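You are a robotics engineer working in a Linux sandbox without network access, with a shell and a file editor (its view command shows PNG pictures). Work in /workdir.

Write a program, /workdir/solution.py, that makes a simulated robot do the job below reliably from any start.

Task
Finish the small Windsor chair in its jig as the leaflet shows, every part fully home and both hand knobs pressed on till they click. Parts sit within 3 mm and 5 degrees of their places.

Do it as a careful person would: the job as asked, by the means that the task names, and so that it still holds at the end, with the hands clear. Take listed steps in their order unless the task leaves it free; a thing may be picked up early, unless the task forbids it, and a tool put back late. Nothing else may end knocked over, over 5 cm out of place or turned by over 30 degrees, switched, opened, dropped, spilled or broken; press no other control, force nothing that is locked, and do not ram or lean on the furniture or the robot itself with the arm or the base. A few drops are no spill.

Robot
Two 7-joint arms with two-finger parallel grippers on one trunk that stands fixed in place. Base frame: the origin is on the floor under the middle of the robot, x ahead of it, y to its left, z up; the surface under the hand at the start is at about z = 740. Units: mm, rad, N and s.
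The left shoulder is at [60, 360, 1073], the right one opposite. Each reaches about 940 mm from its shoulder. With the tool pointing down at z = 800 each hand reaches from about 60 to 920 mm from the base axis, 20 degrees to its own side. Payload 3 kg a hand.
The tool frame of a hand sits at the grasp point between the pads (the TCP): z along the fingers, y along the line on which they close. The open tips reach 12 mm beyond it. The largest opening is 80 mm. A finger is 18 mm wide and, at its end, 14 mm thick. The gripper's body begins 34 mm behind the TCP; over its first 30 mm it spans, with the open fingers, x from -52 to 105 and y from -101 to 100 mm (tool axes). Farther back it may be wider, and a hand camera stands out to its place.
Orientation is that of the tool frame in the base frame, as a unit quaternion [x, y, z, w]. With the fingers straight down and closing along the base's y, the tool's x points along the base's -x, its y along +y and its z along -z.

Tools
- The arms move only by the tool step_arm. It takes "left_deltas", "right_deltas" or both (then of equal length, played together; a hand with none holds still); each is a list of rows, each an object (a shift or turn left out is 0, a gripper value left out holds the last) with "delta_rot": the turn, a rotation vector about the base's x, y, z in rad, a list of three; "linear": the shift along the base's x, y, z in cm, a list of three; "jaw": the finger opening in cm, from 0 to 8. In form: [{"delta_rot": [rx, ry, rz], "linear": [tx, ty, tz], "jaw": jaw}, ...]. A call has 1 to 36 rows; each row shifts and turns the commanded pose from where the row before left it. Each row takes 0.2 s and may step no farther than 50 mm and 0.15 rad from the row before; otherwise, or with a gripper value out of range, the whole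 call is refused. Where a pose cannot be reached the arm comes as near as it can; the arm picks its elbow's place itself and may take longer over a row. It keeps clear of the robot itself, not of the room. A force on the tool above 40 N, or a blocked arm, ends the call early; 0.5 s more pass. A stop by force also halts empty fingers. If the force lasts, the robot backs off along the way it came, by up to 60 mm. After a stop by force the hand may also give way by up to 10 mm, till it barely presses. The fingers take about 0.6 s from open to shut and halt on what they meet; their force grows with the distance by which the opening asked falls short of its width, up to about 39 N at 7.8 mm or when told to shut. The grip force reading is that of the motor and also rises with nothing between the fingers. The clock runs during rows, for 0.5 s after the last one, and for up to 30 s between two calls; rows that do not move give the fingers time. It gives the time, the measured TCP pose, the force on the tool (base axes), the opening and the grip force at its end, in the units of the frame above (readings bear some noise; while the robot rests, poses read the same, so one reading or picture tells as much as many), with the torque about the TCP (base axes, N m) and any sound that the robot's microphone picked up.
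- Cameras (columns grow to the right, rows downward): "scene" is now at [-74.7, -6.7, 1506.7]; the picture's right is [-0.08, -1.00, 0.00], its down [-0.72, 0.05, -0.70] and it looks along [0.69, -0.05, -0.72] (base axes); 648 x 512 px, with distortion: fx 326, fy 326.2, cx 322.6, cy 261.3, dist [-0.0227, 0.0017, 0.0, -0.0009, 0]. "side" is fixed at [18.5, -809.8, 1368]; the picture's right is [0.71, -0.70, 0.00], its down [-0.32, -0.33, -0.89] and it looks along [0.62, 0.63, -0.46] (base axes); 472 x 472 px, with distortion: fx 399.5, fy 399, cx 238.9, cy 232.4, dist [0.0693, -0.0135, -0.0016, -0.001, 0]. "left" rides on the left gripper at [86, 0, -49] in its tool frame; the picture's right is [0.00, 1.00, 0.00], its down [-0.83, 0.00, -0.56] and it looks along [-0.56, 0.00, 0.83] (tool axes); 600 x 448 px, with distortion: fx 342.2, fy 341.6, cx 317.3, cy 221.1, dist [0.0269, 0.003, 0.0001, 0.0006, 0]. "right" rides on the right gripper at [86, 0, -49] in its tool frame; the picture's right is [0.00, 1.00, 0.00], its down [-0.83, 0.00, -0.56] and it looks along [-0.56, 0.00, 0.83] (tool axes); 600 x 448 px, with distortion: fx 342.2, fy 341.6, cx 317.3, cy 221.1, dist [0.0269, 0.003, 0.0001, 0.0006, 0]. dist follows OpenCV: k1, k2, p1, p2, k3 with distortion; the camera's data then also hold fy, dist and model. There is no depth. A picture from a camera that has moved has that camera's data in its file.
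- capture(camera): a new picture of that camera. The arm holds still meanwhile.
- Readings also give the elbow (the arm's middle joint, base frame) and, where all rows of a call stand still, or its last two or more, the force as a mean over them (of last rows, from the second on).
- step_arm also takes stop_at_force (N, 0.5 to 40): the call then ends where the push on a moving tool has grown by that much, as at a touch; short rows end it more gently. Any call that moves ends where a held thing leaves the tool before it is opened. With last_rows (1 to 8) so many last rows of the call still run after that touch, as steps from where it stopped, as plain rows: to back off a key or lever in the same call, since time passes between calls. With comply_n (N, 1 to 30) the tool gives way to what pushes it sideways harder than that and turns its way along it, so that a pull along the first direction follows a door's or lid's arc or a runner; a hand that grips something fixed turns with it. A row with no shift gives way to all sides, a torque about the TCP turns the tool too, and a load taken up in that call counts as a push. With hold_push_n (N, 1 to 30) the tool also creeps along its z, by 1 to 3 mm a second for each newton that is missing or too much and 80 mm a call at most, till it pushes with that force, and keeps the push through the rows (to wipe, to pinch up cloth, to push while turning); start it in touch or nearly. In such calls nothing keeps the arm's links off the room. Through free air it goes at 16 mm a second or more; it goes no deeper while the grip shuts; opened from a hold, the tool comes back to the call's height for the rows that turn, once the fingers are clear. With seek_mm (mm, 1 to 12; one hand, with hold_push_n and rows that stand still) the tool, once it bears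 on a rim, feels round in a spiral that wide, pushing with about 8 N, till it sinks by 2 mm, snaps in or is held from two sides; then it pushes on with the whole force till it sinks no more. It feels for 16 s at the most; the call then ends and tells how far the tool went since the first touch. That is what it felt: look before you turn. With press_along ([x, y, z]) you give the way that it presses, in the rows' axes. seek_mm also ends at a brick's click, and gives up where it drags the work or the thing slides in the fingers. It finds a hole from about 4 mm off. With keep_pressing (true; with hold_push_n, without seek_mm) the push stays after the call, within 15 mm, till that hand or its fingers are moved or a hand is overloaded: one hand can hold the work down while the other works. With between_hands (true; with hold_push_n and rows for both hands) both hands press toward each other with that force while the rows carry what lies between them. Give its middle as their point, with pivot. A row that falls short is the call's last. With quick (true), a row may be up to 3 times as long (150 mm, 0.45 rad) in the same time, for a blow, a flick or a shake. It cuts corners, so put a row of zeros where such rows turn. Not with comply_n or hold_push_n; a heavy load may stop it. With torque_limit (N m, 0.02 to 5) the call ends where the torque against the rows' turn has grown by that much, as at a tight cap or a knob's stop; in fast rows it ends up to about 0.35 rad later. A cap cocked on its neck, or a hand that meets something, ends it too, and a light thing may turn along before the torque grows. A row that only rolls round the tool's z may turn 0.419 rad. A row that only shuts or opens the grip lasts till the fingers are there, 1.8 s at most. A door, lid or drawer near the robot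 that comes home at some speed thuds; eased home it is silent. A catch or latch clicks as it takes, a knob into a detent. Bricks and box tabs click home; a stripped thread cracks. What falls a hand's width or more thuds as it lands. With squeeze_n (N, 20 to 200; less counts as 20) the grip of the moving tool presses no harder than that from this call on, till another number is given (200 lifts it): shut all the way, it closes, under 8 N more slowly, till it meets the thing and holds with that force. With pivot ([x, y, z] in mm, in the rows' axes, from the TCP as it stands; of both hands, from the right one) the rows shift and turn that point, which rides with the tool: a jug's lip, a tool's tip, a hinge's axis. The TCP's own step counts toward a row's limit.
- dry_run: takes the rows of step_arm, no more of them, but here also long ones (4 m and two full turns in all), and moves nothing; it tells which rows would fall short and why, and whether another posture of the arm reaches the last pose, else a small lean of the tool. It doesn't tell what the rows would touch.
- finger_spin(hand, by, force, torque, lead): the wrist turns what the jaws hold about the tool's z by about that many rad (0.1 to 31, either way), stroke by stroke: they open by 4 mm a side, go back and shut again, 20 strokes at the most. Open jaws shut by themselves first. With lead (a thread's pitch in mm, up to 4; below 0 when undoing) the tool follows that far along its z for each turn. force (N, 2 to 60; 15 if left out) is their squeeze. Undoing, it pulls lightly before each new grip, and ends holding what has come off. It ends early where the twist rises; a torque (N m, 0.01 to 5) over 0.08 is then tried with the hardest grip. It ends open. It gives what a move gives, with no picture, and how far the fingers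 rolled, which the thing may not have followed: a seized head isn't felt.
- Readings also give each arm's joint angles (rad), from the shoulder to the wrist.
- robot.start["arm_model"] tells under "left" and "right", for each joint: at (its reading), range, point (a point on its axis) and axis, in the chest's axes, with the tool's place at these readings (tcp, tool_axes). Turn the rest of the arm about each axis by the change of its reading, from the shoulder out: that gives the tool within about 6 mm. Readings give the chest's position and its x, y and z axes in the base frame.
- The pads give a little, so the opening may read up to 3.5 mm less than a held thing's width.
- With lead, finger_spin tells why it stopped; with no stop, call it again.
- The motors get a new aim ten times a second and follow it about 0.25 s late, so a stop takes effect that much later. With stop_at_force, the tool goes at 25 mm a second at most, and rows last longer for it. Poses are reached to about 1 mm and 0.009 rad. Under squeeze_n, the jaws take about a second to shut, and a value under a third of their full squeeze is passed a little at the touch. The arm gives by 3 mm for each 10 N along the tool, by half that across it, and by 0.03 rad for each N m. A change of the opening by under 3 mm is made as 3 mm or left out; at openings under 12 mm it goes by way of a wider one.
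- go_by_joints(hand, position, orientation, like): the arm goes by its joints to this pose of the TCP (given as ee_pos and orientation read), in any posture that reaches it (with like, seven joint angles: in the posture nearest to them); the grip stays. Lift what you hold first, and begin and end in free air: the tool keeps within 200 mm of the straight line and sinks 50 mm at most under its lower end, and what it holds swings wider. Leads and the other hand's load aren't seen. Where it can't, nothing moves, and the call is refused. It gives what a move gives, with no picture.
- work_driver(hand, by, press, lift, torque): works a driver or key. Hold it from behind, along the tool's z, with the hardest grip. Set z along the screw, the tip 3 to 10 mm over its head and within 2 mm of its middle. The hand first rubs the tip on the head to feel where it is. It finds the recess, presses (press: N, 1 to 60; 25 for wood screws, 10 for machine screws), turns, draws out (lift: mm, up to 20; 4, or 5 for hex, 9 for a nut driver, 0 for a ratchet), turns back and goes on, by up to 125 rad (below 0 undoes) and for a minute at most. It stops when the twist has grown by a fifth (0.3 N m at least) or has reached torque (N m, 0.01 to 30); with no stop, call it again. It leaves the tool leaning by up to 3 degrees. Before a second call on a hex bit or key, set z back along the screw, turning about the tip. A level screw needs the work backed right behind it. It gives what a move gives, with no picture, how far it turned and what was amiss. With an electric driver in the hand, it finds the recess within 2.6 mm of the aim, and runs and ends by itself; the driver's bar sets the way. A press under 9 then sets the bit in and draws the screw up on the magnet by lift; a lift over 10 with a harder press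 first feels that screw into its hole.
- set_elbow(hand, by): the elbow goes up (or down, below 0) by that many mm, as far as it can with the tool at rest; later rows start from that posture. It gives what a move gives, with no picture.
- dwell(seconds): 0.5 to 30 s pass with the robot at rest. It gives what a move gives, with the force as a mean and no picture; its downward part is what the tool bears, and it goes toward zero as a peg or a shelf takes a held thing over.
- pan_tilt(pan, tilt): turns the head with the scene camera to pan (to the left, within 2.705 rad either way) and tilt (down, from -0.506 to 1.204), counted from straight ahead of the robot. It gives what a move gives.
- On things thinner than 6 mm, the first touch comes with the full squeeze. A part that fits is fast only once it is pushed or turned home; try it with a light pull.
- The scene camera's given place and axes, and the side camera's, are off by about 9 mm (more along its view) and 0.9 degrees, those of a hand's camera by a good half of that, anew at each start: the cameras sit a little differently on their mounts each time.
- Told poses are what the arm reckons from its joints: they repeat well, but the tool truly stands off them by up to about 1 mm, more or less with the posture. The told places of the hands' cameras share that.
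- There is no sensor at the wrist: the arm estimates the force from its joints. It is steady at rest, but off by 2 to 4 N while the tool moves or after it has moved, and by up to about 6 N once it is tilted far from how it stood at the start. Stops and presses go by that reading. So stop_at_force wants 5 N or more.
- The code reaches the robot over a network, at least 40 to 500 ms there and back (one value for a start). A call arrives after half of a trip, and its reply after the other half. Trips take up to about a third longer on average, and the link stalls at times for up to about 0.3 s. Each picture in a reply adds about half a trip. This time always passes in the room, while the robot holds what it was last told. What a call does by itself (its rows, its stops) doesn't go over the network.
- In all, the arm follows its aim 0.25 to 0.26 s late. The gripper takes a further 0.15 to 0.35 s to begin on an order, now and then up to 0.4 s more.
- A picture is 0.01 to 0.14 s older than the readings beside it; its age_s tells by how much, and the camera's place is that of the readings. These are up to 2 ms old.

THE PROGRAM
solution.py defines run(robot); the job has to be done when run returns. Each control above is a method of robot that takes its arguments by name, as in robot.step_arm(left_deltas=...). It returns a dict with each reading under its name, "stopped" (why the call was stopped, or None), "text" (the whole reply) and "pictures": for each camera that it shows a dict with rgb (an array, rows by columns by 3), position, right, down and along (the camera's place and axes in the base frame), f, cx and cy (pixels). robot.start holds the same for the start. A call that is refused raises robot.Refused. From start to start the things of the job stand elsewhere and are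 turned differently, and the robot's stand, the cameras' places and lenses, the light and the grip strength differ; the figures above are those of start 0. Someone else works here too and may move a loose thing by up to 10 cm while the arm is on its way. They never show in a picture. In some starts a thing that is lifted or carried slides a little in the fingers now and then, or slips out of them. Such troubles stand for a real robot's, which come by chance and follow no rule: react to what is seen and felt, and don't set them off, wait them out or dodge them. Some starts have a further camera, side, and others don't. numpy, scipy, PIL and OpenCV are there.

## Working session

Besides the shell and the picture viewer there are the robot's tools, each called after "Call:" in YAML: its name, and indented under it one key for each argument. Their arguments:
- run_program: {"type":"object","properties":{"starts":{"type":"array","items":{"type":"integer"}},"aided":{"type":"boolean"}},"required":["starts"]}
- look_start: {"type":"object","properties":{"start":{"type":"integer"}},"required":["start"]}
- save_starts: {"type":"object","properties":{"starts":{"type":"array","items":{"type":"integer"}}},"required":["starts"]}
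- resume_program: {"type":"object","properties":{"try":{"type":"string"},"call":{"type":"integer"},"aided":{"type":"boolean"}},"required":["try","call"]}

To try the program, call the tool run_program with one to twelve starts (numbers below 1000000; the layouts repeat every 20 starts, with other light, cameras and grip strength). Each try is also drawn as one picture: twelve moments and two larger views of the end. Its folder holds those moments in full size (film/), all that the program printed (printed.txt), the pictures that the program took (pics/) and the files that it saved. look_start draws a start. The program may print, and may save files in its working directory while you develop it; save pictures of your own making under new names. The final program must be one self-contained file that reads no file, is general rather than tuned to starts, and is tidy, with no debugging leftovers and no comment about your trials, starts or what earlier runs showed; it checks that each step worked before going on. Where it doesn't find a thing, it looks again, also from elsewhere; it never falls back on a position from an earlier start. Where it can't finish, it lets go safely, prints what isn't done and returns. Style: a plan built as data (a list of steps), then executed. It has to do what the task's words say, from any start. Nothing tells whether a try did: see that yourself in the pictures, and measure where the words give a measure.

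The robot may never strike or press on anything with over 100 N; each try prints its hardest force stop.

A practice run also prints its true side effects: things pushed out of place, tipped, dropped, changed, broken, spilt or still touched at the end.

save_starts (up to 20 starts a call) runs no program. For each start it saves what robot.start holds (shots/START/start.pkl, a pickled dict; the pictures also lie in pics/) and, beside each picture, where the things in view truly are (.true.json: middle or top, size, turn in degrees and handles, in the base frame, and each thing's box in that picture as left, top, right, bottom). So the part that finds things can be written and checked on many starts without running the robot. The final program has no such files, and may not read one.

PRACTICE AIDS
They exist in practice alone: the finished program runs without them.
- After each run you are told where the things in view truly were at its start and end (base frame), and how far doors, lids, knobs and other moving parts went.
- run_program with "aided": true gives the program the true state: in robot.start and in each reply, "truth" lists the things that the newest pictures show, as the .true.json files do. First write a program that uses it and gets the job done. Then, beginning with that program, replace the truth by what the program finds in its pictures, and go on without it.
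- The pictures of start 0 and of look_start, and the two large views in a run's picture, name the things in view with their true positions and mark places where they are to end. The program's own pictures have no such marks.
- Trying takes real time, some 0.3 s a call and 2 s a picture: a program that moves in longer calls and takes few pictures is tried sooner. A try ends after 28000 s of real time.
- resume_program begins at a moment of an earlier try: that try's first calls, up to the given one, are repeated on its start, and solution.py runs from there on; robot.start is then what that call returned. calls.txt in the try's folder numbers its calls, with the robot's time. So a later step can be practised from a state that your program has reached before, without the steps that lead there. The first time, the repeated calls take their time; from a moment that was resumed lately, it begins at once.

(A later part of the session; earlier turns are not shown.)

Call:
run_program:
  starts: [307,308,309,310,311,312,313,314,315,316]

```text
start 307: the program ran to its end; ended at 1150 s after 800 calls; force stops 0; side effects: wc knob on the floor; picture: runs/037_start307/film.png
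truly, at the start (base frame, mm): long spindle middle [715.0, 430.0, 835.0], turned -66.0 degrees; long spindle middle [734.0, 389.0, 835.0], turned -66.0 degrees; long spindle middle [752.0, 348.0, 835.0], turned -66.0 degrees; long spindle middle [771.0, 307.0, 835.0], turned -66.0 degrees; long spindle middle [789.0, 266.0, 835.0], turned -66.0 degrees; short spindle middle [675.0, 387.0, 789.0], turned -66.0 degrees; short spindle middle [693.0, 346.0, 789.0], turned -66.0 degrees; short spindle middle [712.0, 305.0, 789.0], turned -66.0 degrees; short spindle middle [730.0, 264.0, 789.0], turned -66.0 degrees; arm post middle [634.0, 343.0, 793.0], turned -66.0 degrees; arm post middle [671.0, 261.0, 793.0], turned -66.0 degrees; bent arm rail middle [604.0, -256.0, 758.0], turned -83.0 degrees; curved crest rail middle [441.0, -39.0, 755.0], turned 127.0 degrees; walnut leg wedge middle [499.0, 359.0, 759.0], turned -109.0 degrees; walnut leg wedge middle [486.0, 322.0, 759.0], turned -109.0 degrees; walnut leg wedge middle [473.0, 284.0, 759.0], turned -109.0 degrees
truly, at the end (base frame, mm): long spindle middle [711.0, 19.0, 946.0], turned -131.0 degrees; long spindle middle [716.0, 49.0, 946.0], turned -117.0 degrees; long spindle middle [711.0, 80.0, 946.0], turned -92.0 degrees; long spindle middle [696.0, 106.0, 946.0], turned -83.0 degrees; long spindle middle [695.0, -7.0, 946.0], turned -54.0 degrees; short spindle middle [668.0, -29.0, 900.0], turned 34.0 degrees; short spindle middle [668.0, 128.0, 900.0], turned 4.0 degrees; short spindle middle [635.0, 137.0, 900.0], turned -106.0 degrees; arm post middle [592.0, -38.0, 904.0], turned -101.0 degrees; arm post middle [592.0, 138.0, 904.0], turned -120.0 degrees; bent arm rail middle [649.0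, 50.0, 937.0], turned -90.0 degrees; curved crest rail middle [441.0, -39.0, 755.0], turned 127.0 degrees; walnut leg wedge middle [654.0, 13.0, 877.0], turned -90.0 degrees; walnut leg wedge middle [654.0, 86.0, 877.0], turned -90.0 degrees; walnut leg wedge middle [571.0, -2.0, 878.0], turned -90.0 degrees; walnut leg wedge middle [570.0, 102.0, 878.0], turned -90.0 degrees
hand knob 2 of 2: the hand knob slipped out of the fingers
Stopped: the hand knob isn't to be seen anywhere
Not done: hand knob 2 of 2, crest rail

start 308: the program ran to its end; ended at 1368 s after 944 calls; force stops 1, the hardest at 40 N; side effects: none; picture: runs/037_start308/film.png
truly, at the start (base frame, mm): long spindle middle [558.0, 395.0, 835.0], turned -83.0 degrees; long spindle middle [564.0, 351.0, 835.0], turned -83.0 degrees; long spindle middle [570.0, 306.0, 835.0], turned -83.0 degrees; long spindle middle [576.0, 261.0, 835.0], turned -83.0 degrees; long spindle middle [582.0, 217.0, 835.0], turned -83.0 degrees; short spindle middle [507.0, 366.0, 789.0], turned -83.0 degrees; short spindle middle [513.0, 321.0, 789.0], turned -83.0 degrees; short spindle middle [518.0, 277.0, 789.0], turned -83.0 degrees; short spindle middle [524.0, 232.0, 789.0], turned -83.0 degrees; arm post middle [455.0, 336.0, 793.0], turned -83.0 degrees; arm post middle [467.0, 247.0, 793.0], turned -83.0 degrees; bent arm rail middle [613.0, -265.0, 749.0], turned 95.0 degrees; curved crest rail middle [391.0, -397.0, 755.0], turned 3.0 degrees; walnut leg wedge middle [352.0, 324.0, 759.0], turned -93.0 degrees; walnut leg wedge middle [350.0, 284.0, 759.0], turned -93.0 degrees; walnut leg wedge middle [347.0, 244.0, 759.0], turned -93.0 degrees
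truly, at the end (base frame, mm): long spindle middle [595.0, 56.0, 946.0], turned -116.0 degrees; long spindle middle [611.0, 30.0, 946.0], turned -158.0 degrees; long spindle middle [616.0, 0.0, 946.0], turned -179.0 degrees; long spindle middle [611.0, -30.0, 946.0], turned 161.0 degrees; long spindle middle [596.0, -57.0, 946.0], turned -74.0 degrees; short spindle middle [568.0, -79.0, 900.0], turned 37.0 degrees; short spindle middle [568.0, 78.0, 900.0], turned -1.0 degrees; short spindle middle [534.0, 87.0, 900.0], turned -112.0 degrees; short spindle middle [534.0, -88.0, 900.0], turned -43.0 degrees; arm post middle [492.0, 88.0, 904.0], turned 91.0 degrees; arm post middle [492.0, -89.0, 904.0], turned -98.0 degrees; bent arm rail middle [549.0, 0.0, 937.0], turned -90.0 degrees; curved crest rail middle [598.0, 1.0, 1035.0], turned -89.0 degrees; walnut leg wedge middle [470.0, 52.0, 878.0], turned -90.0 degrees; walnut leg wedge middle [470.0, -52.0, 878.0], turned -90.0 degrees; walnut leg wedge middle [554.0, 35.0, 877.0], turned -90.0 degrees
arm post 2 of 2: the arm post isn't in its place
arm rail: the arm rail can't be made out in the fingers
hand knob 1 of 2: the hand knob isn't where it was
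The chair is finished.

start 309: the program ran to its end; ended at 1029 s after 663 calls; force stops 0; side effects: none; picture: runs/037_start309/film.png
truly, at the start (base frame, mm): long spindle middle [640.0, 347.0, 835.0], turned -88.0 degrees; long spindle middle [641.0, 302.0, 835.0], turned -88.0 degrees; long spindle middle [643.0, 257.0, 835.0], turned -88.0 degrees; long spindle middle [644.0, 212.0, 835.0], turned -88.0 degrees; long spindle middle [645.0, 167.0, 835.0], turned -88.0 degrees; short spindle middle [586.0, 323.0, 789.0], turned -88.0 degrees; short spindle middle [587.0, 278.0, 789.0], turned -88.0 degrees; short spindle middle [588.0, 233.0, 789.0], turned -88.0 degrees; short spindle middle [589.0, 188.0, 789.0], turned -88.0 degrees; arm post middle [531.0, 299.0, 793.0], turned -88.0 degrees; arm post middle [534.0, 209.0, 793.0], turned -88.0 degrees; bent arm rail middle [646.0, -298.0, 758.0], turned -86.0 degrees; curved crest rail middle [484.0, -372.0, 755.0], turned -93.0 degrees; walnut leg wedge middle [438.0, 269.0, 759.0], turned -106.0 degrees; walnut leg wedge middle [427.0, 231.0, 759.0], turned -106.0 degrees; walnut leg wedge middle [416.0, 192.0, 759.0], turned -106.0 degrees
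truly, at the end (base frame, mm): long spindle middle [646.0, 6.0, 946.0], turned -116.0 degrees; long spindle middle [661.0, -20.0, 946.0], turned -159.0 degrees; long spindle middle [666.0, -50.0, 946.0], turned -178.0 degrees; long spindle middle [661.0, -80.0, 946.0], turned 170.0 degrees; long spindle middle [645.0, -107.0, 946.0], turned -159.0 degrees; short spindle middle [618.0, -129.0, 900.0], turned 35.0 degrees; short spindle middle [618.0, 28.0, 900.0], turned -2.0 degrees; short spindle middle [584.0, 38.0, 900.0], turned -120.0 degrees; short spindle middle [584.0, -138.0, 900.0], turned -38.0 degrees; arm post middle [542.0, 38.0, 904.0], turned -112.0 degrees; arm post middle [542.0, -138.0, 904.0], turned -94.0 degrees; bent arm rail middle [599.0, -50.0, 937.0], turned -90.0 degrees; curved crest rail middle [649.0, -51.0, 1035.0], turned -90.0 degrees; walnut leg wedge middle [520.0, -102.0, 878.0], turned -90.0 degrees; walnut leg wedge middle [604.0, -14.0, 877.0], turned -90.0 degrees; walnut leg wedge middle [604.0, -86.0, 877.0], turned -90.0 degrees
The chair is finished.

start 310: the program ran to its end; ended at 1049 s after 677 calls; force stops 0; side effects: none; picture: runs/037_start310/film.png
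truly, at the start (base frame, mm): long spindle middle [685.0, 253.0, 835.0], turned -99.0 degrees; long spindle middle [678.0, 209.0, 835.0], turned -99.0 degrees; long spindle middle [671.0, 164.0, 835.0], turned -99.0 degrees; long spindle middle [665.0, 120.0, 835.0], turned -99.0 degrees; long spindle middle [658.0, 75.0, 835.0], turned -99.0 degrees; short spindle middle [627.0, 239.0, 789.0], turned -99.0 degrees; short spindle middle [620.0, 195.0, 789.0], turned -99.0 degrees; short spindle middle [614.0, 150.0, 789.0], turned -99.0 degrees; short spindle middle [607.0, 106.0, 789.0], turned -99.0 degrees; arm post middle [569.0, 225.0, 793.0], turned -99.0 degrees; arm post middle [556.0, 136.0, 793.0], turned -99.0 degrees; bent arm rail middle [605.0, -422.0, 752.0], turned -171.0 degrees; curved crest rail middle [441.0, -397.0, 755.0], turned -92.0 degrees; walnut leg wedge middle [401.0, 249.0, 759.0], turned -127.0 degrees; walnut leg wedge middle [377.0, 218.0, 759.0], turned -127.0 degrees; walnut leg wedge middle [353.0, 186.0, 759.0], turned -127.0 degrees
truly, at the end (base frame, mm): long spindle middle [596.0, -44.0, 946.0], turned -126.0 degrees; long spindle middle [611.0, -70.0, 946.0], turned -160.0 degrees; long spindle middle [617.0, -101.0, 946.0], turned 176.0 degrees; long spindle middle [611.0, -131.0, 946.0], turned 158.0 degrees; long spindle middle [596.0, -157.0, 946.0], turned -159.0 degrees; short spindle middle [569.0, -179.0, 900.0], turned 28.0 degrees; short spindle middle [568.0, -22.0, 900.0], turned -38.0 degrees; short spindle middle [535.0, -13.0, 900.0], turned -118.0 degrees; short spindle middle [535.0, -188.0, 900.0], turned -39.0 degrees; arm post middle [492.0, -13.0, 904.0], turned -127.0 degrees; arm post middle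 [493.0, -189.0, 904.0], turned -99.0 degrees; bent arm rail middle [550.0, -101.0, 937.0], turned -90.0 degrees; curved crest rail middle [599.0, -101.0, 1035.0], turned -90.0 degrees; walnut leg wedge middle [555.0, -136.0, 877.0], turned -90.0 degrees; walnut leg wedge middle [555.0, -65.0, 877.0], turned -90.0 degrees; walnut leg wedge middle [471.0, -153.0, 878.0], turned -90.0 degrees
arm rail: the arm rail isn't where it was
The chair is finished.

start 311: the program ran to its end; ended at 977 s after 693 calls; force stops 0; side effects: none; picture: runs/037_start311/film.png
truly, at the start (base frame, mm): long spindle middle [735.0, 253.0, 835.0], turned -92.0 degrees; long spindle middle [734.0, 208.0, 835.0], turned -92.0 degrees; long spindle middle [732.0, 163.0, 835.0], turned -92.0 degrees; long spindle middle [731.0, 118.0, 835.0], turned -92.0 degrees; long spindle middle [730.0, 73.0, 835.0], turned -92.0 degrees; short spindle middle [679.0, 232.0, 789.0], turned -92.0 degrees; short spindle middle [678.0, 187.0, 789.0], turned -92.0 degrees; short spindle middle [677.0, 142.0, 789.0], turned -92.0 degrees; short spindle middle [676.0, 97.0, 789.0], turned -92.0 degrees; arm post middle [624.0, 211.0, 793.0], turned -92.0 degrees; arm post middle [621.0, 121.0, 793.0], turned -92.0 degrees; bent arm rail middle [694.0, -383.0, 749.0], turned 60.0 degrees; curved crest rail middle [464.0, -330.0, 755.0], turned -93.0 degrees; walnut leg wedge middle [498.0, 271.0, 759.0], turned -88.0 degrees; walnut leg wedge middle [499.0, 231.0, 759.0], turned -88.0 degrees; walnut leg wedge middle [500.0, 191.0, 759.0], turned -88.0 degrees
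truly, at the end (base frame, mm): long spindle middle [711.0, -71.0, 946.0], turned -124.0 degrees; long spindle middle [696.0, -44.0, 946.0], turned -116.0 degrees; long spindle middle [716.0, -101.0, 946.0], turned -173.0 degrees; long spindle middle [711.0, -131.0, 946.0], turned 171.0 degrees; long spindle middle [696.0, -157.0, 946.0], turned -143.0 degrees; short spindle middle [668.0, -179.0, 900.0], turned 6.0 degrees; short spindle middle [668.0, -22.0, 900.0], turned -28.0 degrees; short spindle middle [634.0, -189.0, 900.0], turned -17.0 degrees; arm post middle [592.0, -13.0, 905.0], turned -109.0 degrees; arm post middle [592.0, -189.0, 904.0], turned -93.0 degrees; bent arm rail middle [649.0, -101.0, 937.0], turned -90.0 degrees; curved crest rail middle [698.0, -100.0, 1035.0], turned -90.0 degrees; walnut leg wedge middle [571.0, -49.0, 878.0], turned -90.0 degrees; walnut leg wedge middle [570.0, -153.0, 878.0], turned -90.0 degrees; walnut leg wedge middle [654.0, -65.0, 877.0], turned -90.0 degrees; walnut leg wedge middle [654.0, -136.0, 877.0], turned -90.0 degrees
The chair is finished.

start 312: the program ran to its end; ended at 919 s after 678 calls; force stops 0; side effects: none; picture: runs/037_start312/film.png
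truly, at the start (base frame, mm): long spindle middle [611.0, 227.0, 835.0], turned -93.0 degrees; long spindle middle [609.0, 182.0, 835.0], turned -93.0 degrees; long spindle middle [606.0, 137.0, 835.0], turned -93.0 degrees; long spindle middle [604.0, 92.0, 835.0], turned -93.0 degrees; long spindle middle [601.0, 47.0, 835.0], turned -93.0 degrees; short spindle middle [555.0, 208.0, 789.0], turned -93.0 degrees; short spindle middle [553.0, 163.0, 789.0], turned -93.0 degrees; short spindle middle [550.0, 118.0, 789.0], turned -93.0 degrees; short spindle middle [548.0, 73.0, 789.0], turned -93.0 degrees; arm post middle [499.0, 188.0, 793.0], turned -93.0 degrees; arm post middle [494.0, 98.0, 793.0], turned -93.0 degrees; bent arm rail middle [609.0, -470.0, 754.0], turned 88.0 degrees; curved crest rail middle [411.0, -515.0, 755.0], turned 146.0 degrees; walnut leg wedge middle [389.0, 130.0, 759.0], turned -85.0 degrees; walnut leg wedge middle [392.0, 90.0, 759.0], turned -85.0 degrees; walnut leg wedge middle [396.0, 50.0, 759.0], turned -85.0 degrees
truly, at the end (base frame, mm): long spindle middle [661.0, -120.0, 946.0], turned -124.0 degrees; long spindle middle [645.0, -93.0, 946.0], turned -112.0 degrees; long spindle middle [666.0, -150.0, 946.0], turned -164.0 degrees; long spindle middle [661.0, -180.0, 946.0], turned -98.0 degrees; long spindle middle [646.0, -207.0, 946.0], turned -131.0 degrees; short spindle middle [618.0, -229.0, 900.0], turned 8.0 degrees; short spindle middle [618.0, -72.0, 900.0], turned 21.0 degrees; short spindle middle [584.0, -238.0, 900.0], turned -8.0 degrees; short spindle middle [584.0, -63.0, 900.0], turned -78.0 degrees; arm post middle [542.0, -62.0, 904.0], turned -118.0 degrees; arm post middle [542.0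, -239.0, 905.0], turned -109.0 degrees; bent arm rail middle [599.0, -150.0, 937.0], turned -90.0 degrees; curved crest rail middle [649.0, -150.0, 1035.0], turned -90.0 degrees; walnut leg wedge middle [520.0, -99.0, 878.0], turned -90.0 degrees; walnut leg wedge middle [520.0, -203.0, 878.0], turned -90.0 degrees; walnut leg wedge middle [604.0, -115.0, 877.0], turned -90.0 degrees
The chair is finished.

start 313: the program ran to its end; ended at 859 s after 651 calls; force stops 0; side effects: none; picture: runs/037_start313/film.png
truly, at the start (base frame, mm): long spindle middle [664.0, 256.0, 835.0], turned -104.0 degrees; long spindle middle [653.0, 212.0, 835.0], turned -104.0 degrees; long spindle middle [642.0, 169.0, 835.0], turned -104.0 degrees; long spindle middle [631.0, 125.0, 835.0], turned -104.0 degrees; long spindle middle [620.0, 81.0, 835.0], turned -104.0 degrees; short spindle middle [605.0, 247.0, 789.0], turned -104.0 degrees; short spindle middle [594.0, 204.0, 789.0], turned -104.0 degrees; short spindle middle [584.0, 160.0, 789.0], turned -104.0 degrees; short spindle middle [573.0, 116.0, 789.0], turned -104.0 degrees; arm post middle [547.0, 239.0, 793.0], turned -104.0 degrees; arm post middle [525.0, 152.0, 793.0], turned -104.0 degrees; bent arm rail middle [621.0, -368.0, 758.0], turned -88.0 degrees; curved crest rail middle [435.0, -495.0, 755.0], turned -165.0 degrees; walnut leg wedge middle [417.0, 284.0, 759.0], turned -93.0 degrees; walnut leg wedge middle [415.0, 244.0, 759.0], turned -93.0 degrees; walnut leg wedge middle [412.0, 204.0, 759.0], turned -93.0 degrees
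truly, at the end (base frame, mm): long spindle middle [646.0, -44.0, 946.0], turned -127.0 degrees; long spindle middle [661.0, -70.0, 946.0], turned -161.0 degrees; long spindle middle [666.0, -100.0, 946.0], turned -168.0 degrees; long spindle middle [661.0, -131.0, 946.0], turned 168.0 degrees; long spindle middle [646.0, -157.0, 946.0], turned -146.0 degrees; short spindle middle [618.0, -179.0, 900.0], turned 27.0 degrees; short spindle middle [618.0, -22.0, 900.0], turned -25.0 degrees; short spindle middle [584.0, -188.0, 900.0], turned -7.0 degrees; short spindle middle [584.0, -13.0, 900.0], turned -89.0 degrees; arm post middle [542.0, -12.0, 904.0], turned -128.0 degrees; arm post middle [542.0, -188.0, 904.0], turned -101.0 degrees; bent arm rail middle [599.0, -100.0, 937.0], turned -90.0 degrees; curved crest rail middle [648.0, -101.0, 1035.0], turned -90.0 degrees; walnut leg wedge middle [520.0, -49.0, 878.0], turned -90.0 degrees; walnut leg wedge middle [520.0, -152.0, 878.0], turned -90.0 degrees; walnut leg wedge middle [604.0, -65.0, 877.0], turned -90.0 degrees
The chair is finished.

start 314: the program ran to its end; ended at 938 s after 699 calls; force stops 0; side effects: none; picture: runs/037_start314/film.png
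truly, at the start (base frame, mm): long spindle middle [543.0, 323.0, 835.0], turned -88.0 degrees; long spindle middle [545.0, 278.0, 835.0], turned -88.0 degrees; long spindle middle [546.0, 233.0, 835.0], turned -88.0 degrees; long spindle middle [548.0, 188.0, 835.0], turned -88.0 degrees; long spindle middle [549.0, 143.0, 835.0], turned -88.0 degrees; short spindle middle [489.0, 299.0, 789.0], turned -88.0 degrees; short spindle middle [491.0, 254.0, 789.0], turned -88.0 degrees; short spindle middle [492.0, 209.0, 789.0], turned -88.0 degrees; short spindle middle [493.0, 164.0, 789.0], turned -88.0 degrees; arm post middle [435.0, 274.0, 793.0], turned -88.0 degrees; arm post middle [438.0, 184.0, 793.0], turned -88.0 degrees; bent arm rail middle [592.0, -384.0, 756.0], turned 173.0 degrees; curved crest rail middle [421.0, -296.0, 755.0], turned -74.0 degrees; walnut leg wedge middle [338.0, 286.0, 759.0], turned -73.0 degrees; walnut leg wedge middle [349.0, 247.0, 759.0], turned -73.0 degrees; walnut leg wedge middle [361.0, 209.0, 759.0], turned -73.0 degrees
truly, at the end (base frame, mm): long spindle middle [611.0, -80.0, 946.0], turned -135.0 degrees; long spindle middle [616.0, -50.0, 946.0], turned -116.0 degrees; long spindle middle [611.0, -20.0, 946.0], turned -100.0 degrees; long spindle middle [596.0, 7.0, 946.0], turned -96.0 degrees; long spindle middle [596.0, -107.0, 946.0], turned -78.0 degrees; short spindle middle [568.0, -128.0, 900.0], turned 26.0 degrees; short spindle middle [568.0, 28.0, 900.0], turned 0.0 degrees; short spindle middle [534.0, 38.0, 900.0], turned -119.0 degrees; short spindle middle [534.0, -138.0, 900.0], turned -37.0 degrees; arm post middle [492.0, 38.0, 904.0], turned -109.0 degrees; arm post middle [492.0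, -138.0, 905.0], turned -98.0 degrees; bent arm rail middle [549.0, -50.0, 937.0], turned -90.0 degrees; curved crest rail middle [599.0, -50.0, 1035.0], turned -90.0 degrees; walnut leg wedge middle [554.0, -14.0, 877.0], turned -90.0 degrees; walnut leg wedge middle [554.0, -86.0, 877.0], turned -90.0 degrees; walnut leg wedge middle [470.0, -102.0, 878.0], turned -90.0 degrees
The chair is finished.

start 315: the program ran to its end; ended at 1150 s after 778 calls; force stops 0; side effects: none; picture: runs/037_start315/film.png
truly, at the start (base frame, mm): long spindle middle [500.0, 433.0, 835.0], turned -68.0 degrees; long spindle middle [517.0, 391.0, 835.0], turned -68.0 degrees; long spindle middle [534.0, 349.0, 835.0], turned -68.0 degrees; long spindle middle [550.0, 308.0, 835.0], turned -68.0 degrees; long spindle middle [567.0, 266.0, 835.0], turned -68.0 degrees; short spindle middle [457.0, 392.0, 789.0], turned -68.0 degrees; short spindle middle [474.0, 350.0, 789.0], turned -68.0 degrees; short spindle middle [491.0, 308.0, 789.0], turned -68.0 degrees; short spindle middle [508.0, 266.0, 789.0], turned -68.0 degrees; arm post middle [415.0, 350.0, 793.0], turned -68.0 degrees; arm post middle [448.0, 267.0, 793.0], turned -68.0 degrees; bent arm rail middle [534.0, -245.0, 758.0], turned -93.0 degrees; curved crest rail middle [334.0, -166.0, 755.0], turned -62.0 degrees; walnut leg wedge middle [306.0, 419.0, 759.0], turned -88.0 degrees; walnut leg wedge middle [307.0, 380.0, 759.0], turned -88.0 degrees; walnut leg wedge middle [308.0, 340.0, 759.0], turned -88.0 degrees
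truly, at the end (base frame, mm): long spindle middle [545.0, 107.0, 946.0], turned -138.0 degrees; long spindle middle [560.0, 80.0, 946.0], turned -158.0 degrees; long spindle middle [566.0, 50.0, 946.0], turned 179.0 degrees; long spindle middle [560.0, 20.0, 946.0], turned -41.0 degrees; long spindle middle [545.0, -7.0, 946.0], turned -69.0 degrees; short spindle middle [518.0, -29.0, 900.0], turned 44.0 degrees; short spindle middle [517.0, 128.0, 900.0], turned 0.0 degrees; short spindle middle [484.0, -38.0, 900.0], turned -7.0 degrees; short spindle middle [483.0, 138.0, 900.0], turned -93.0 degrees; arm post middle [442.0, -38.0, 904.0], turned -79.0 degrees; arm post middle [441.0, 138.0, 905.0], turned -121.0 degrees; bent arm rail middle [499.0, 50.0, 937.0], turned -90.0 degrees; curved crest rail middle [548.0, 50.0, 1035.0], turned -90.0 degrees; walnut leg wedge middle [419.0, 101.0, 878.0], turned -89.0 degrees; walnut leg wedge middle [420.0, -2.0, 878.0], turned -89.0 degrees; walnut leg wedge middle [503.0, 86.0, 877.0], turned -90.0 degrees
The chair is finished.

start 316: the program ran to its end; ended at 980 s after 660 calls; force stops 0; side effects: none; picture: runs/037_start316/film.png
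truly, at the start (base frame, mm): long spindle middle [579.0, 332.0, 835.0], turned -75.0 degrees; long spindle middle [591.0, 289.0, 835.0], turned -75.0 degrees; long spindle middle [602.0, 245.0, 835.0], turned -75.0 degrees; long spindle middle [614.0, 202.0, 835.0], turned -75.0 degrees; long spindle middle [625.0, 158.0, 835.0], turned -75.0 degrees; short spindle middle [532.0, 296.0, 789.0], turned -75.0 degrees; short spindle middle [543.0, 253.0, 789.0], turned -75.0 degrees; short spindle middle [555.0, 209.0, 789.0], turned -75.0 degrees; short spindle middle [567.0, 166.0, 789.0], turned -75.0 degrees; arm post middle [484.0, 260.0, 793.0], turned -75.0 degrees; arm post middle [508.0, 173.0, 793.0], turned -75.0 degrees; bent arm rail middle [655.0, -363.0, 751.0], turned -128.0 degrees; curved crest rail middle [485.0, -330.0, 755.0], turned -90.0 degrees; walnut leg wedge middle [408.0, 322.0, 759.0], turned -90.0 degrees; walnut hand knob middle [439.0, -199.0, 748.0], turned 125.0 degrees; walnut hand knob middle [388.0, -341.0, 748.0], turned 155.0 degrees
truly, at the end (base frame, mm): long spindle middle [661.0, -80.0, 946.0], turned -137.0 degrees; long spindle middle [667.0, -50.0, 946.0], turned -117.0 degrees; long spindle middle [661.0, -20.0, 946.0], turned -100.0 degrees; long spindle middle [646.0, 6.0, 946.0], turned -88.0 degrees; long spindle middle [646.0, -107.0, 946.0], turned -63.0 degrees; short spindle middle [619.0, -129.0, 900.0], turned 34.0 degrees; short spindle middle [619.0, 28.0, 900.0], turned -2.0 degrees; short spindle middle [585.0, -138.0, 900.0], turned -8.0 degrees; short spindle middle [585.0, 38.0, 900.0], turned -11.0 degrees; arm post middle [543.0, 38.0, 905.0], turned -91.0 degrees; arm post middle [542.0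, -138.0, 904.0], turned -78.0 degrees; bent arm rail middle [600.0, -50.0, 937.0], turned -90.0 degrees; curved crest rail middle [649.0, -51.0, 1035.0], turned -90.0 degrees; walnut leg wedge middle [604.0, -14.0, 877.0], turned -90.0 degrees; walnut leg wedge middle [521.0, 2.0, 878.0], turned -90.0 degrees; walnut leg wedge middle [520.0, -102.0, 878.0], turned -90.0 degrees
The chair is finished.
```

```bash
cd /workdir && cp solution.py sol_037.py && cp -r src src_037
ls runs/037_start308 runs/037_start308/film; ls runs/037_start308/pics | wc -l; ls runs/037_start308/pics | tail -5; cat runs/037_start308/printed.txt; grep -v "step_arm$\|dry_run$\|capture$\|set_elbow$" runs/037_start308/calls.txt | head; grep -n -i "stop\|thud" runs/037_start30[78]/calls.txt | head
```

```text
runs/037_start308:
calls.txt
film
film.png
pics
printed.txt
solution.py

runs/037_start308/film:
00_0s.png
01_45s.png
02_80s.png
03_148s.png
04_207s.png
05_322s.png
06_446s.png
07_649s.png
08_760s.png
09_960s.png
10_1124s.png
11_1368s.png
438
988_right.png
998_left.json
998_left.png
999_right.json
999_right.png
arm post 2 of 2: the arm post isn't in its place
arm rail: the arm rail can't be made out in the fingers
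hand knob 1 of 2: the hand knob isn't where it was
The chair is finished.
402 534.5 s go_by_joints
```

View /workdir/runs/037_start307/film.png

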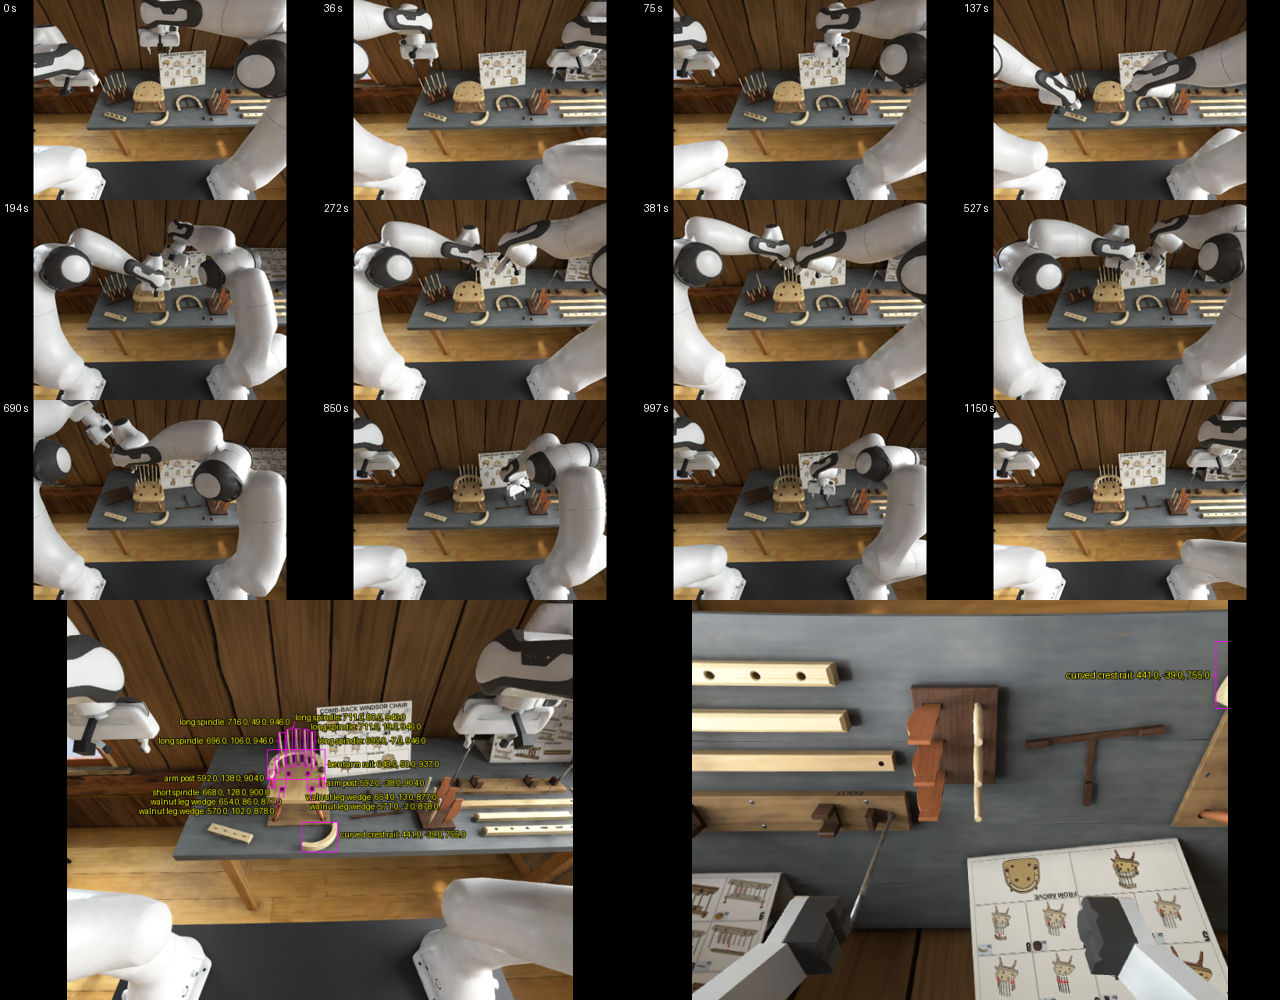

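```bash
cd /workdir && ls runs/037_start308/pics/*.png | sed 's|.*/||' | sort -n | tr '\n' ' ' | sed 's/_left.png/L/g; s/_right.png/R/g' | cut -c700-; cat runs/037_start308/pics/998_left.json | head -c 600; awk 'NR>1{d=$2-p; if (d>14) print $1,$2,d} {p=$2}' runs/037_start308/calls.txt | tr '\n' ';'
```

```text
R 632R 635R 641L 644L 647L 652L 655L 658L 661L 666R 669R 673R 676R 681L 684L 687L 691L 694L 697L 703R 704L 725L 728L 731L 736R 737L 750L 751R 758L 759R 764R 767R 774L 775R 779R 785R 786L 797R 800R 804L 805R 809R 815R 816L 826R 827L 831R 834R 840L 841R 846R 849R 858L 863L 868R 869L 874L 879L 880R 887L 888R 892L 896L 903R 904L 908L 913L 914R 925L 926R 934R 937R 944L 945R 950R 964L 968L 973R 974L 978L 987L 988R 998L 999R 
{"position": [612.7, 97.1, 1098.3], "right": [0.9998, 0.0185, 0.0043], "down": [0.009, -0.6578, 0.7532], "along": [0.0168, -0.753, -0.6578], "f": 342.2, "cx": 317.3, "cy": 221.1, "fy": 341.6, "dist": [0.0269, 0.003, 0.0001, 0.0006, 0], "model": "radial", "age_s": 0.138}587 812.3 29.3;626 891.3 30.1;
```

```bash
cd /workdir && cat > t.py <<'E'
import cv2,numpy as np,glob,sys
d='runs/037_start308/pics/'
names=sys.argv[1:]
ims=[]
for n in names:
    f=glob.glob(d+n+'_*.png')[0]; im=cv2.imread(f)[::-1,::-1].copy(); im=cv2.resize(im,(420,314)); cv2.putText(im,n,(5,20),0,0.7,(0,255,255),2); ims.append(im)
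while len(ims)%4: ims.append(0*ims[0])
cv2.imwrite('v/a.png',np.vstack([np.hstack(ims[i:i+4]) for i in range(0,len(ims),4)]))
E
python t.py 703 704 725 728 736 737 750 751 758 759 764 767 774 775 785 786 804 805 815 816
```

```text
(no output)
```

View /workdir/v/a.png

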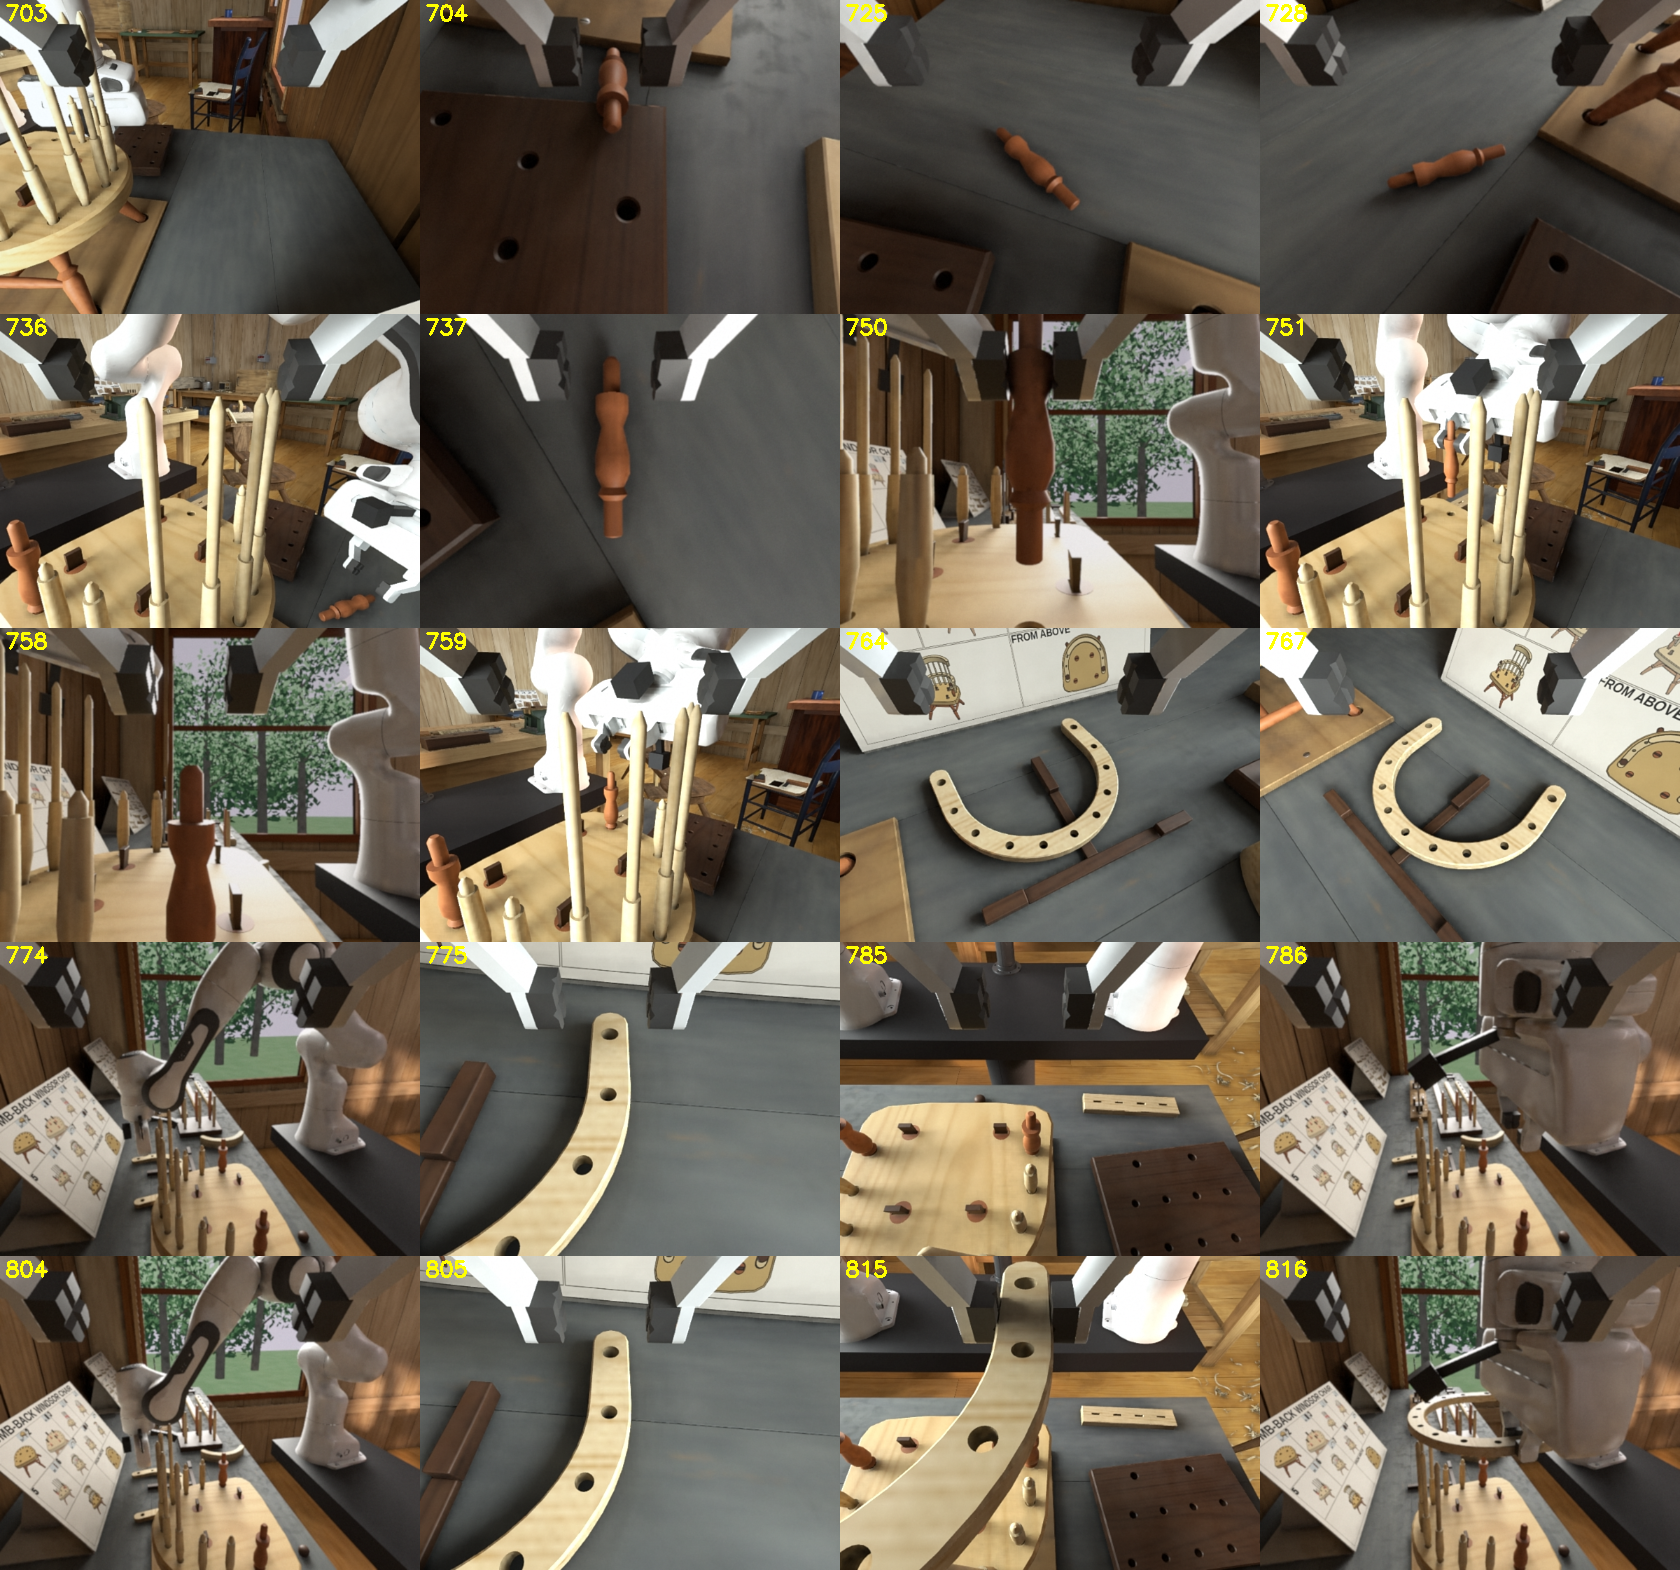

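```bash
cd /workdir && ls runs/037_start308/pics/*.png | sed 's|.*/||' | sort -n > /tmp/p.txt; grep capture runs/037_start308/calls.txt > /tmp/c.txt; wc -l /tmp/p.txt /tmp/c.txt; head -5 /tmp/p.txt | tr '\n' ' '; paste <(tail -n $(wc -l < /tmp/c.txt) /tmp/p.txt) /tmp/c.txt | grep -A5 "^774"
```

```text
 219 /tmp/p.txt
 215 /tmp/c.txt
 434 total
000_left.png 000_right.png 000_scene.png 000_side.png 003_scene.png 774_left.png	718 1038.8 s capture
775_right.png	719 1039.0 s capture
779_right.png	723 1044.2 s capture
785_right.png	729 1058.5 s capture
786_left.png	730 1058.6 s capture
797_right.png	740 1084.0 s capture
```

```bash
cd /workdir && sed -n 718,730p runs/037_start308/calls.txt | tr '\n' ';'; cat > solution.py <<'E'
def run(robot):
    def show(r):
        print(r['right_ee_pos'], r['right_contact_force'], r['right_wrist_torque'], r['right_opening'], r.get('stopped'), r.get('heard'))
    show(robot.start)
    show(robot.step_arm(right_deltas=[{'jaw': 0}]))
    show(robot.step_arm(right_deltas=[{'linear': [0, 0, 0.8]}] * 5))
    show(robot.step_arm(right_deltas=[{'linear': [0, 0, 0.8]}] * 5))
E
```

```text
718 1038.8 s capture;719 1039.0 s capture;720 1039.2 s dry_run;721 1040.7 s step_arm;722 1044.1 s step_arm;723 1044.2 s capture;724 1045.5 s step_arm;725 1047.1 s step_arm;726 1049.3 s dry_run;727 1057.2 s step_arm;728 1058.4 s step_arm;729 1058.5 s capture;730 1058.6 s capture;
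```

Call:
resume_program:
  try: "037_start308"
  call: 723

```text
start 308: the program ran to its end; ended at 1049 s after 3 calls; force stops 1, the hardest at 40 N; side effects: none; picture: runs/038_start308/film.png
truly, at the start (base frame, mm): long spindle middle [558.0, 395.0, 835.0], turned -83.0 degrees; long spindle middle [564.0, 351.0, 835.0], turned -83.0 degrees; long spindle middle [570.0, 306.0, 835.0], turned -83.0 degrees; long spindle middle [576.0, 261.0, 835.0], turned -83.0 degrees; long spindle middle [582.0, 217.0, 835.0], turned -83.0 degrees; short spindle middle [507.0, 366.0, 789.0], turned -83.0 degrees; short spindle middle [513.0, 321.0, 789.0], turned -83.0 degrees; short spindle middle [518.0, 277.0, 789.0], turned -83.0 degrees; short spindle middle [524.0, 232.0, 789.0], turned -83.0 degrees; arm post middle [455.0, 336.0, 793.0], turned -83.0 degrees; arm post middle [467.0, 247.0, 793.0], turned -83.0 degrees; bent arm rail middle [613.0, -265.0, 749.0], turned 95.0 degrees; curved crest rail middle [391.0, -397.0, 755.0], turned 3.0 degrees; walnut leg wedge middle [352.0, 324.0, 759.0], turned -93.0 degrees; walnut leg wedge middle [350.0, 284.0, 759.0], turned -93.0 degrees; walnut leg wedge middle [347.0, 244.0, 759.0], turned -93.0 degrees
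truly, at the end (base frame, mm): long spindle middle [595.0, 56.0, 946.0], turned -116.0 degrees; long spindle middle [611.0, 30.0, 946.0], turned -159.0 degrees; long spindle middle [616.0, 0.0, 946.0], turned -179.0 degrees; long spindle middle [611.0, -30.0, 946.0], turned 161.0 degrees; long spindle middle [595.0, -57.0, 946.0], turned -75.0 degrees; short spindle middle [568.0, -79.0, 900.0], turned 37.0 degrees; short spindle middle [568.0, 78.0, 900.0], turned -1.0 degrees; short spindle middle [534.0, 87.0, 900.0], turned -112.0 degrees; short spindle middle [534.0, -88.0, 900.0], turned -44.0 degrees; arm post middle [492.0, 87.0, 904.0], turned 90.0 degrees; arm post middle [492.0, -89.0, 904.0], turned -99.0 degrees; bent arm rail middle [614.0, -264.0, 749.0], turned 96.0 degrees; curved crest rail middle [391.0, -397.0, 755.0], turned 3.0 degrees; walnut leg wedge middle [470.0, 52.0, 878.0], turned -90.0 degrees; walnut leg wedge middle [470.0, -52.0, 878.0], turned -90.0 degrees; walnut leg wedge middle [554.0, 35.0, 877.0], turned -90.0 degrees
[658.1, -348.1, 752.3] [-1.6, 0.6, 6.8] [0.02, -0.05, 0.06] 35.3 None None
[658.3, -347.9, 753.1] [0.2, 0.1, 2.7] [-0.02, -0.11, 0.11] 21.8 stopped in row 1 (right hand): the force on the tool passed its limit at 40 N (the readings are from after the stop); the commanded pose is now the measured one None
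[658.3, -347.8, 792.0] [0.2, 0.5, 0.1] [-0.07, -0.04, -0.04] 31.7 None None
[657.8, -348.2, 831.8] [-0.6, 0.6, 0.4] [0.14, -0.18, 0.01] 31.7 None None
```

```bash
cd /workdir && cat > solution.py <<'E'
def run(robot):
    def show(r):
        print(r['right_ee_pos'], r['right_contact_force'], r['right_wrist_torque'], r['right_opening'], r.get('stopped'), r.get('heard'))
        return r
    show(robot.step_arm(right_deltas=[{'linear': [0, 0, 0.1]}]))
    if show(robot.step_arm(right_deltas=[{'jaw': 0}]))['stopped']:
        show(robot.step_arm(right_deltas=[{'jaw': 0}]))
    show(robot.step_arm(right_deltas=[{'linear': [0, 0, 0.8]}] * 5))
E
for d in $(cat /tmp/nat.txt); do grep -h "gripped" $d/log.txt; done | python -c "
import sys,re,numpy as np
F=[]
for l in sys.stdin:
    m=re.findall(r'\[([^\[\]]*)\]',l)
    if len(m)>=3: F.append([float(m[1].split()[2])]+[float(x) for x in m[2].split()])
F=np.array(F); lo=F[F[:,0]<-112]; print(len(F),len(lo)); print(np.percentile(lo[:,3],[5,50,90,97,100]), np.percentile(F[:,3],[5,50,90,99,100]))
print(lo[lo[:,3]>6])"; for d in $(cat /tmp/nat.txt); do grep -l "passed its limit" $d/log.txt; done
```

```text
1442 237
[-1.2    0.8    2.4    3.092  6.3  ] [-1.6    0.6    2.4    4.118  6.4  ]
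[[-1.1864e+02 -2.1000e+00  1.0000e-01  6.3000e+00]]
runs/027_start230/log.txt
runs/027_start233/log.txt
runs/027_start245/log.txt
```

Call:
resume_program:
  try: "037_start308"
  call: 723

```text
start 308: the program ran to its end; ended at 1049 s after 4 calls; force stops 1, the hardest at 40 N; side effects: wc arm is still touched; picture: runs/039_start308/film.png
truly, at the start (base frame, mm): long spindle middle [558.0, 395.0, 835.0], turned -83.0 degrees; long spindle middle [564.0, 351.0, 835.0], turned -83.0 degrees; long spindle middle [570.0, 306.0, 835.0], turned -83.0 degrees; long spindle middle [576.0, 261.0, 835.0], turned -83.0 degrees; long spindle middle [582.0, 217.0, 835.0], turned -83.0 degrees; short spindle middle [507.0, 366.0, 789.0], turned -83.0 degrees; short spindle middle [513.0, 321.0, 789.0], turned -83.0 degrees; short spindle middle [518.0, 277.0, 789.0], turned -83.0 degrees; short spindle middle [524.0, 232.0, 789.0], turned -83.0 degrees; arm post middle [455.0, 336.0, 793.0], turned -83.0 degrees; arm post middle [467.0, 247.0, 793.0], turned -83.0 degrees; bent arm rail middle [613.0, -265.0, 749.0], turned 95.0 degrees; curved crest rail middle [391.0, -397.0, 755.0], turned 3.0 degrees; walnut leg wedge middle [352.0, 324.0, 759.0], turned -93.0 degrees; walnut leg wedge middle [350.0, 284.0, 759.0], turned -93.0 degrees; walnut leg wedge middle [347.0, 244.0, 759.0], turned -93.0 degrees
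truly, at the end (base frame, mm): long spindle middle [595.0, 56.0, 946.0], turned -116.0 degrees; long spindle middle [611.0, 30.0, 946.0], turned -159.0 degrees; long spindle middle [616.0, 0.0, 946.0], turned -179.0 degrees; long spindle middle [611.0, -30.0, 946.0], turned 161.0 degrees; long spindle middle [595.0, -57.0, 946.0], turned -75.0 degrees; short spindle middle [568.0, -79.0, 900.0], turned 37.0 degrees; short spindle middle [568.0, 78.0, 900.0], turned -1.0 degrees; short spindle middle [534.0, 87.0, 900.0], turned -112.0 degrees; short spindle middle [534.0, -88.0, 900.0], turned -44.0 degrees; arm post middle [492.0, 87.0, 904.0], turned 90.0 degrees; arm post middle [492.0, -89.0, 904.0], turned -99.0 degrees; bent arm rail middle [614.0, -264.0, 789.0], turned 95.0 degrees; curved crest rail middle [391.0, -397.0, 755.0], turned 3.0 degrees; walnut leg wedge middle [470.0, 52.0, 878.0], turned -90.0 degrees; walnut leg wedge middle [470.0, -52.0, 878.0], turned -90.0 degrees; walnut leg wedge middle [554.0, 35.0, 877.0], turned -90.0 degrees
[657.8, -347.9, 752.2] [-1.7, 0.5, 6.9] [0.03, -0.07, 0.05] 35.3 None None
[658.1, -348.0, 752.9] [0.3, 0.0, 1.4] [0.26, -0.11, 0.02] 23.9 stopped in row 1 (right hand): the force on the tool passed its limit at 40 N (the readings are from after the stop); the commanded pose is now the measured one None
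[658.1, -347.8, 752.3] [0.4, 0.0, 1.3] [0.11, -0.14, 0.06] 20.8 None None
[658.1, -347.5, 792.6] [0.8, 0.9, 0.3] [-0.1, -0.1, -0.17] 20.8 None None
```

```bash
cd /workdir && sed -i "s/\[0, 0, 0.1\]/[0, 0, 0.25]/" solution.py
```

```text
(no output)
```

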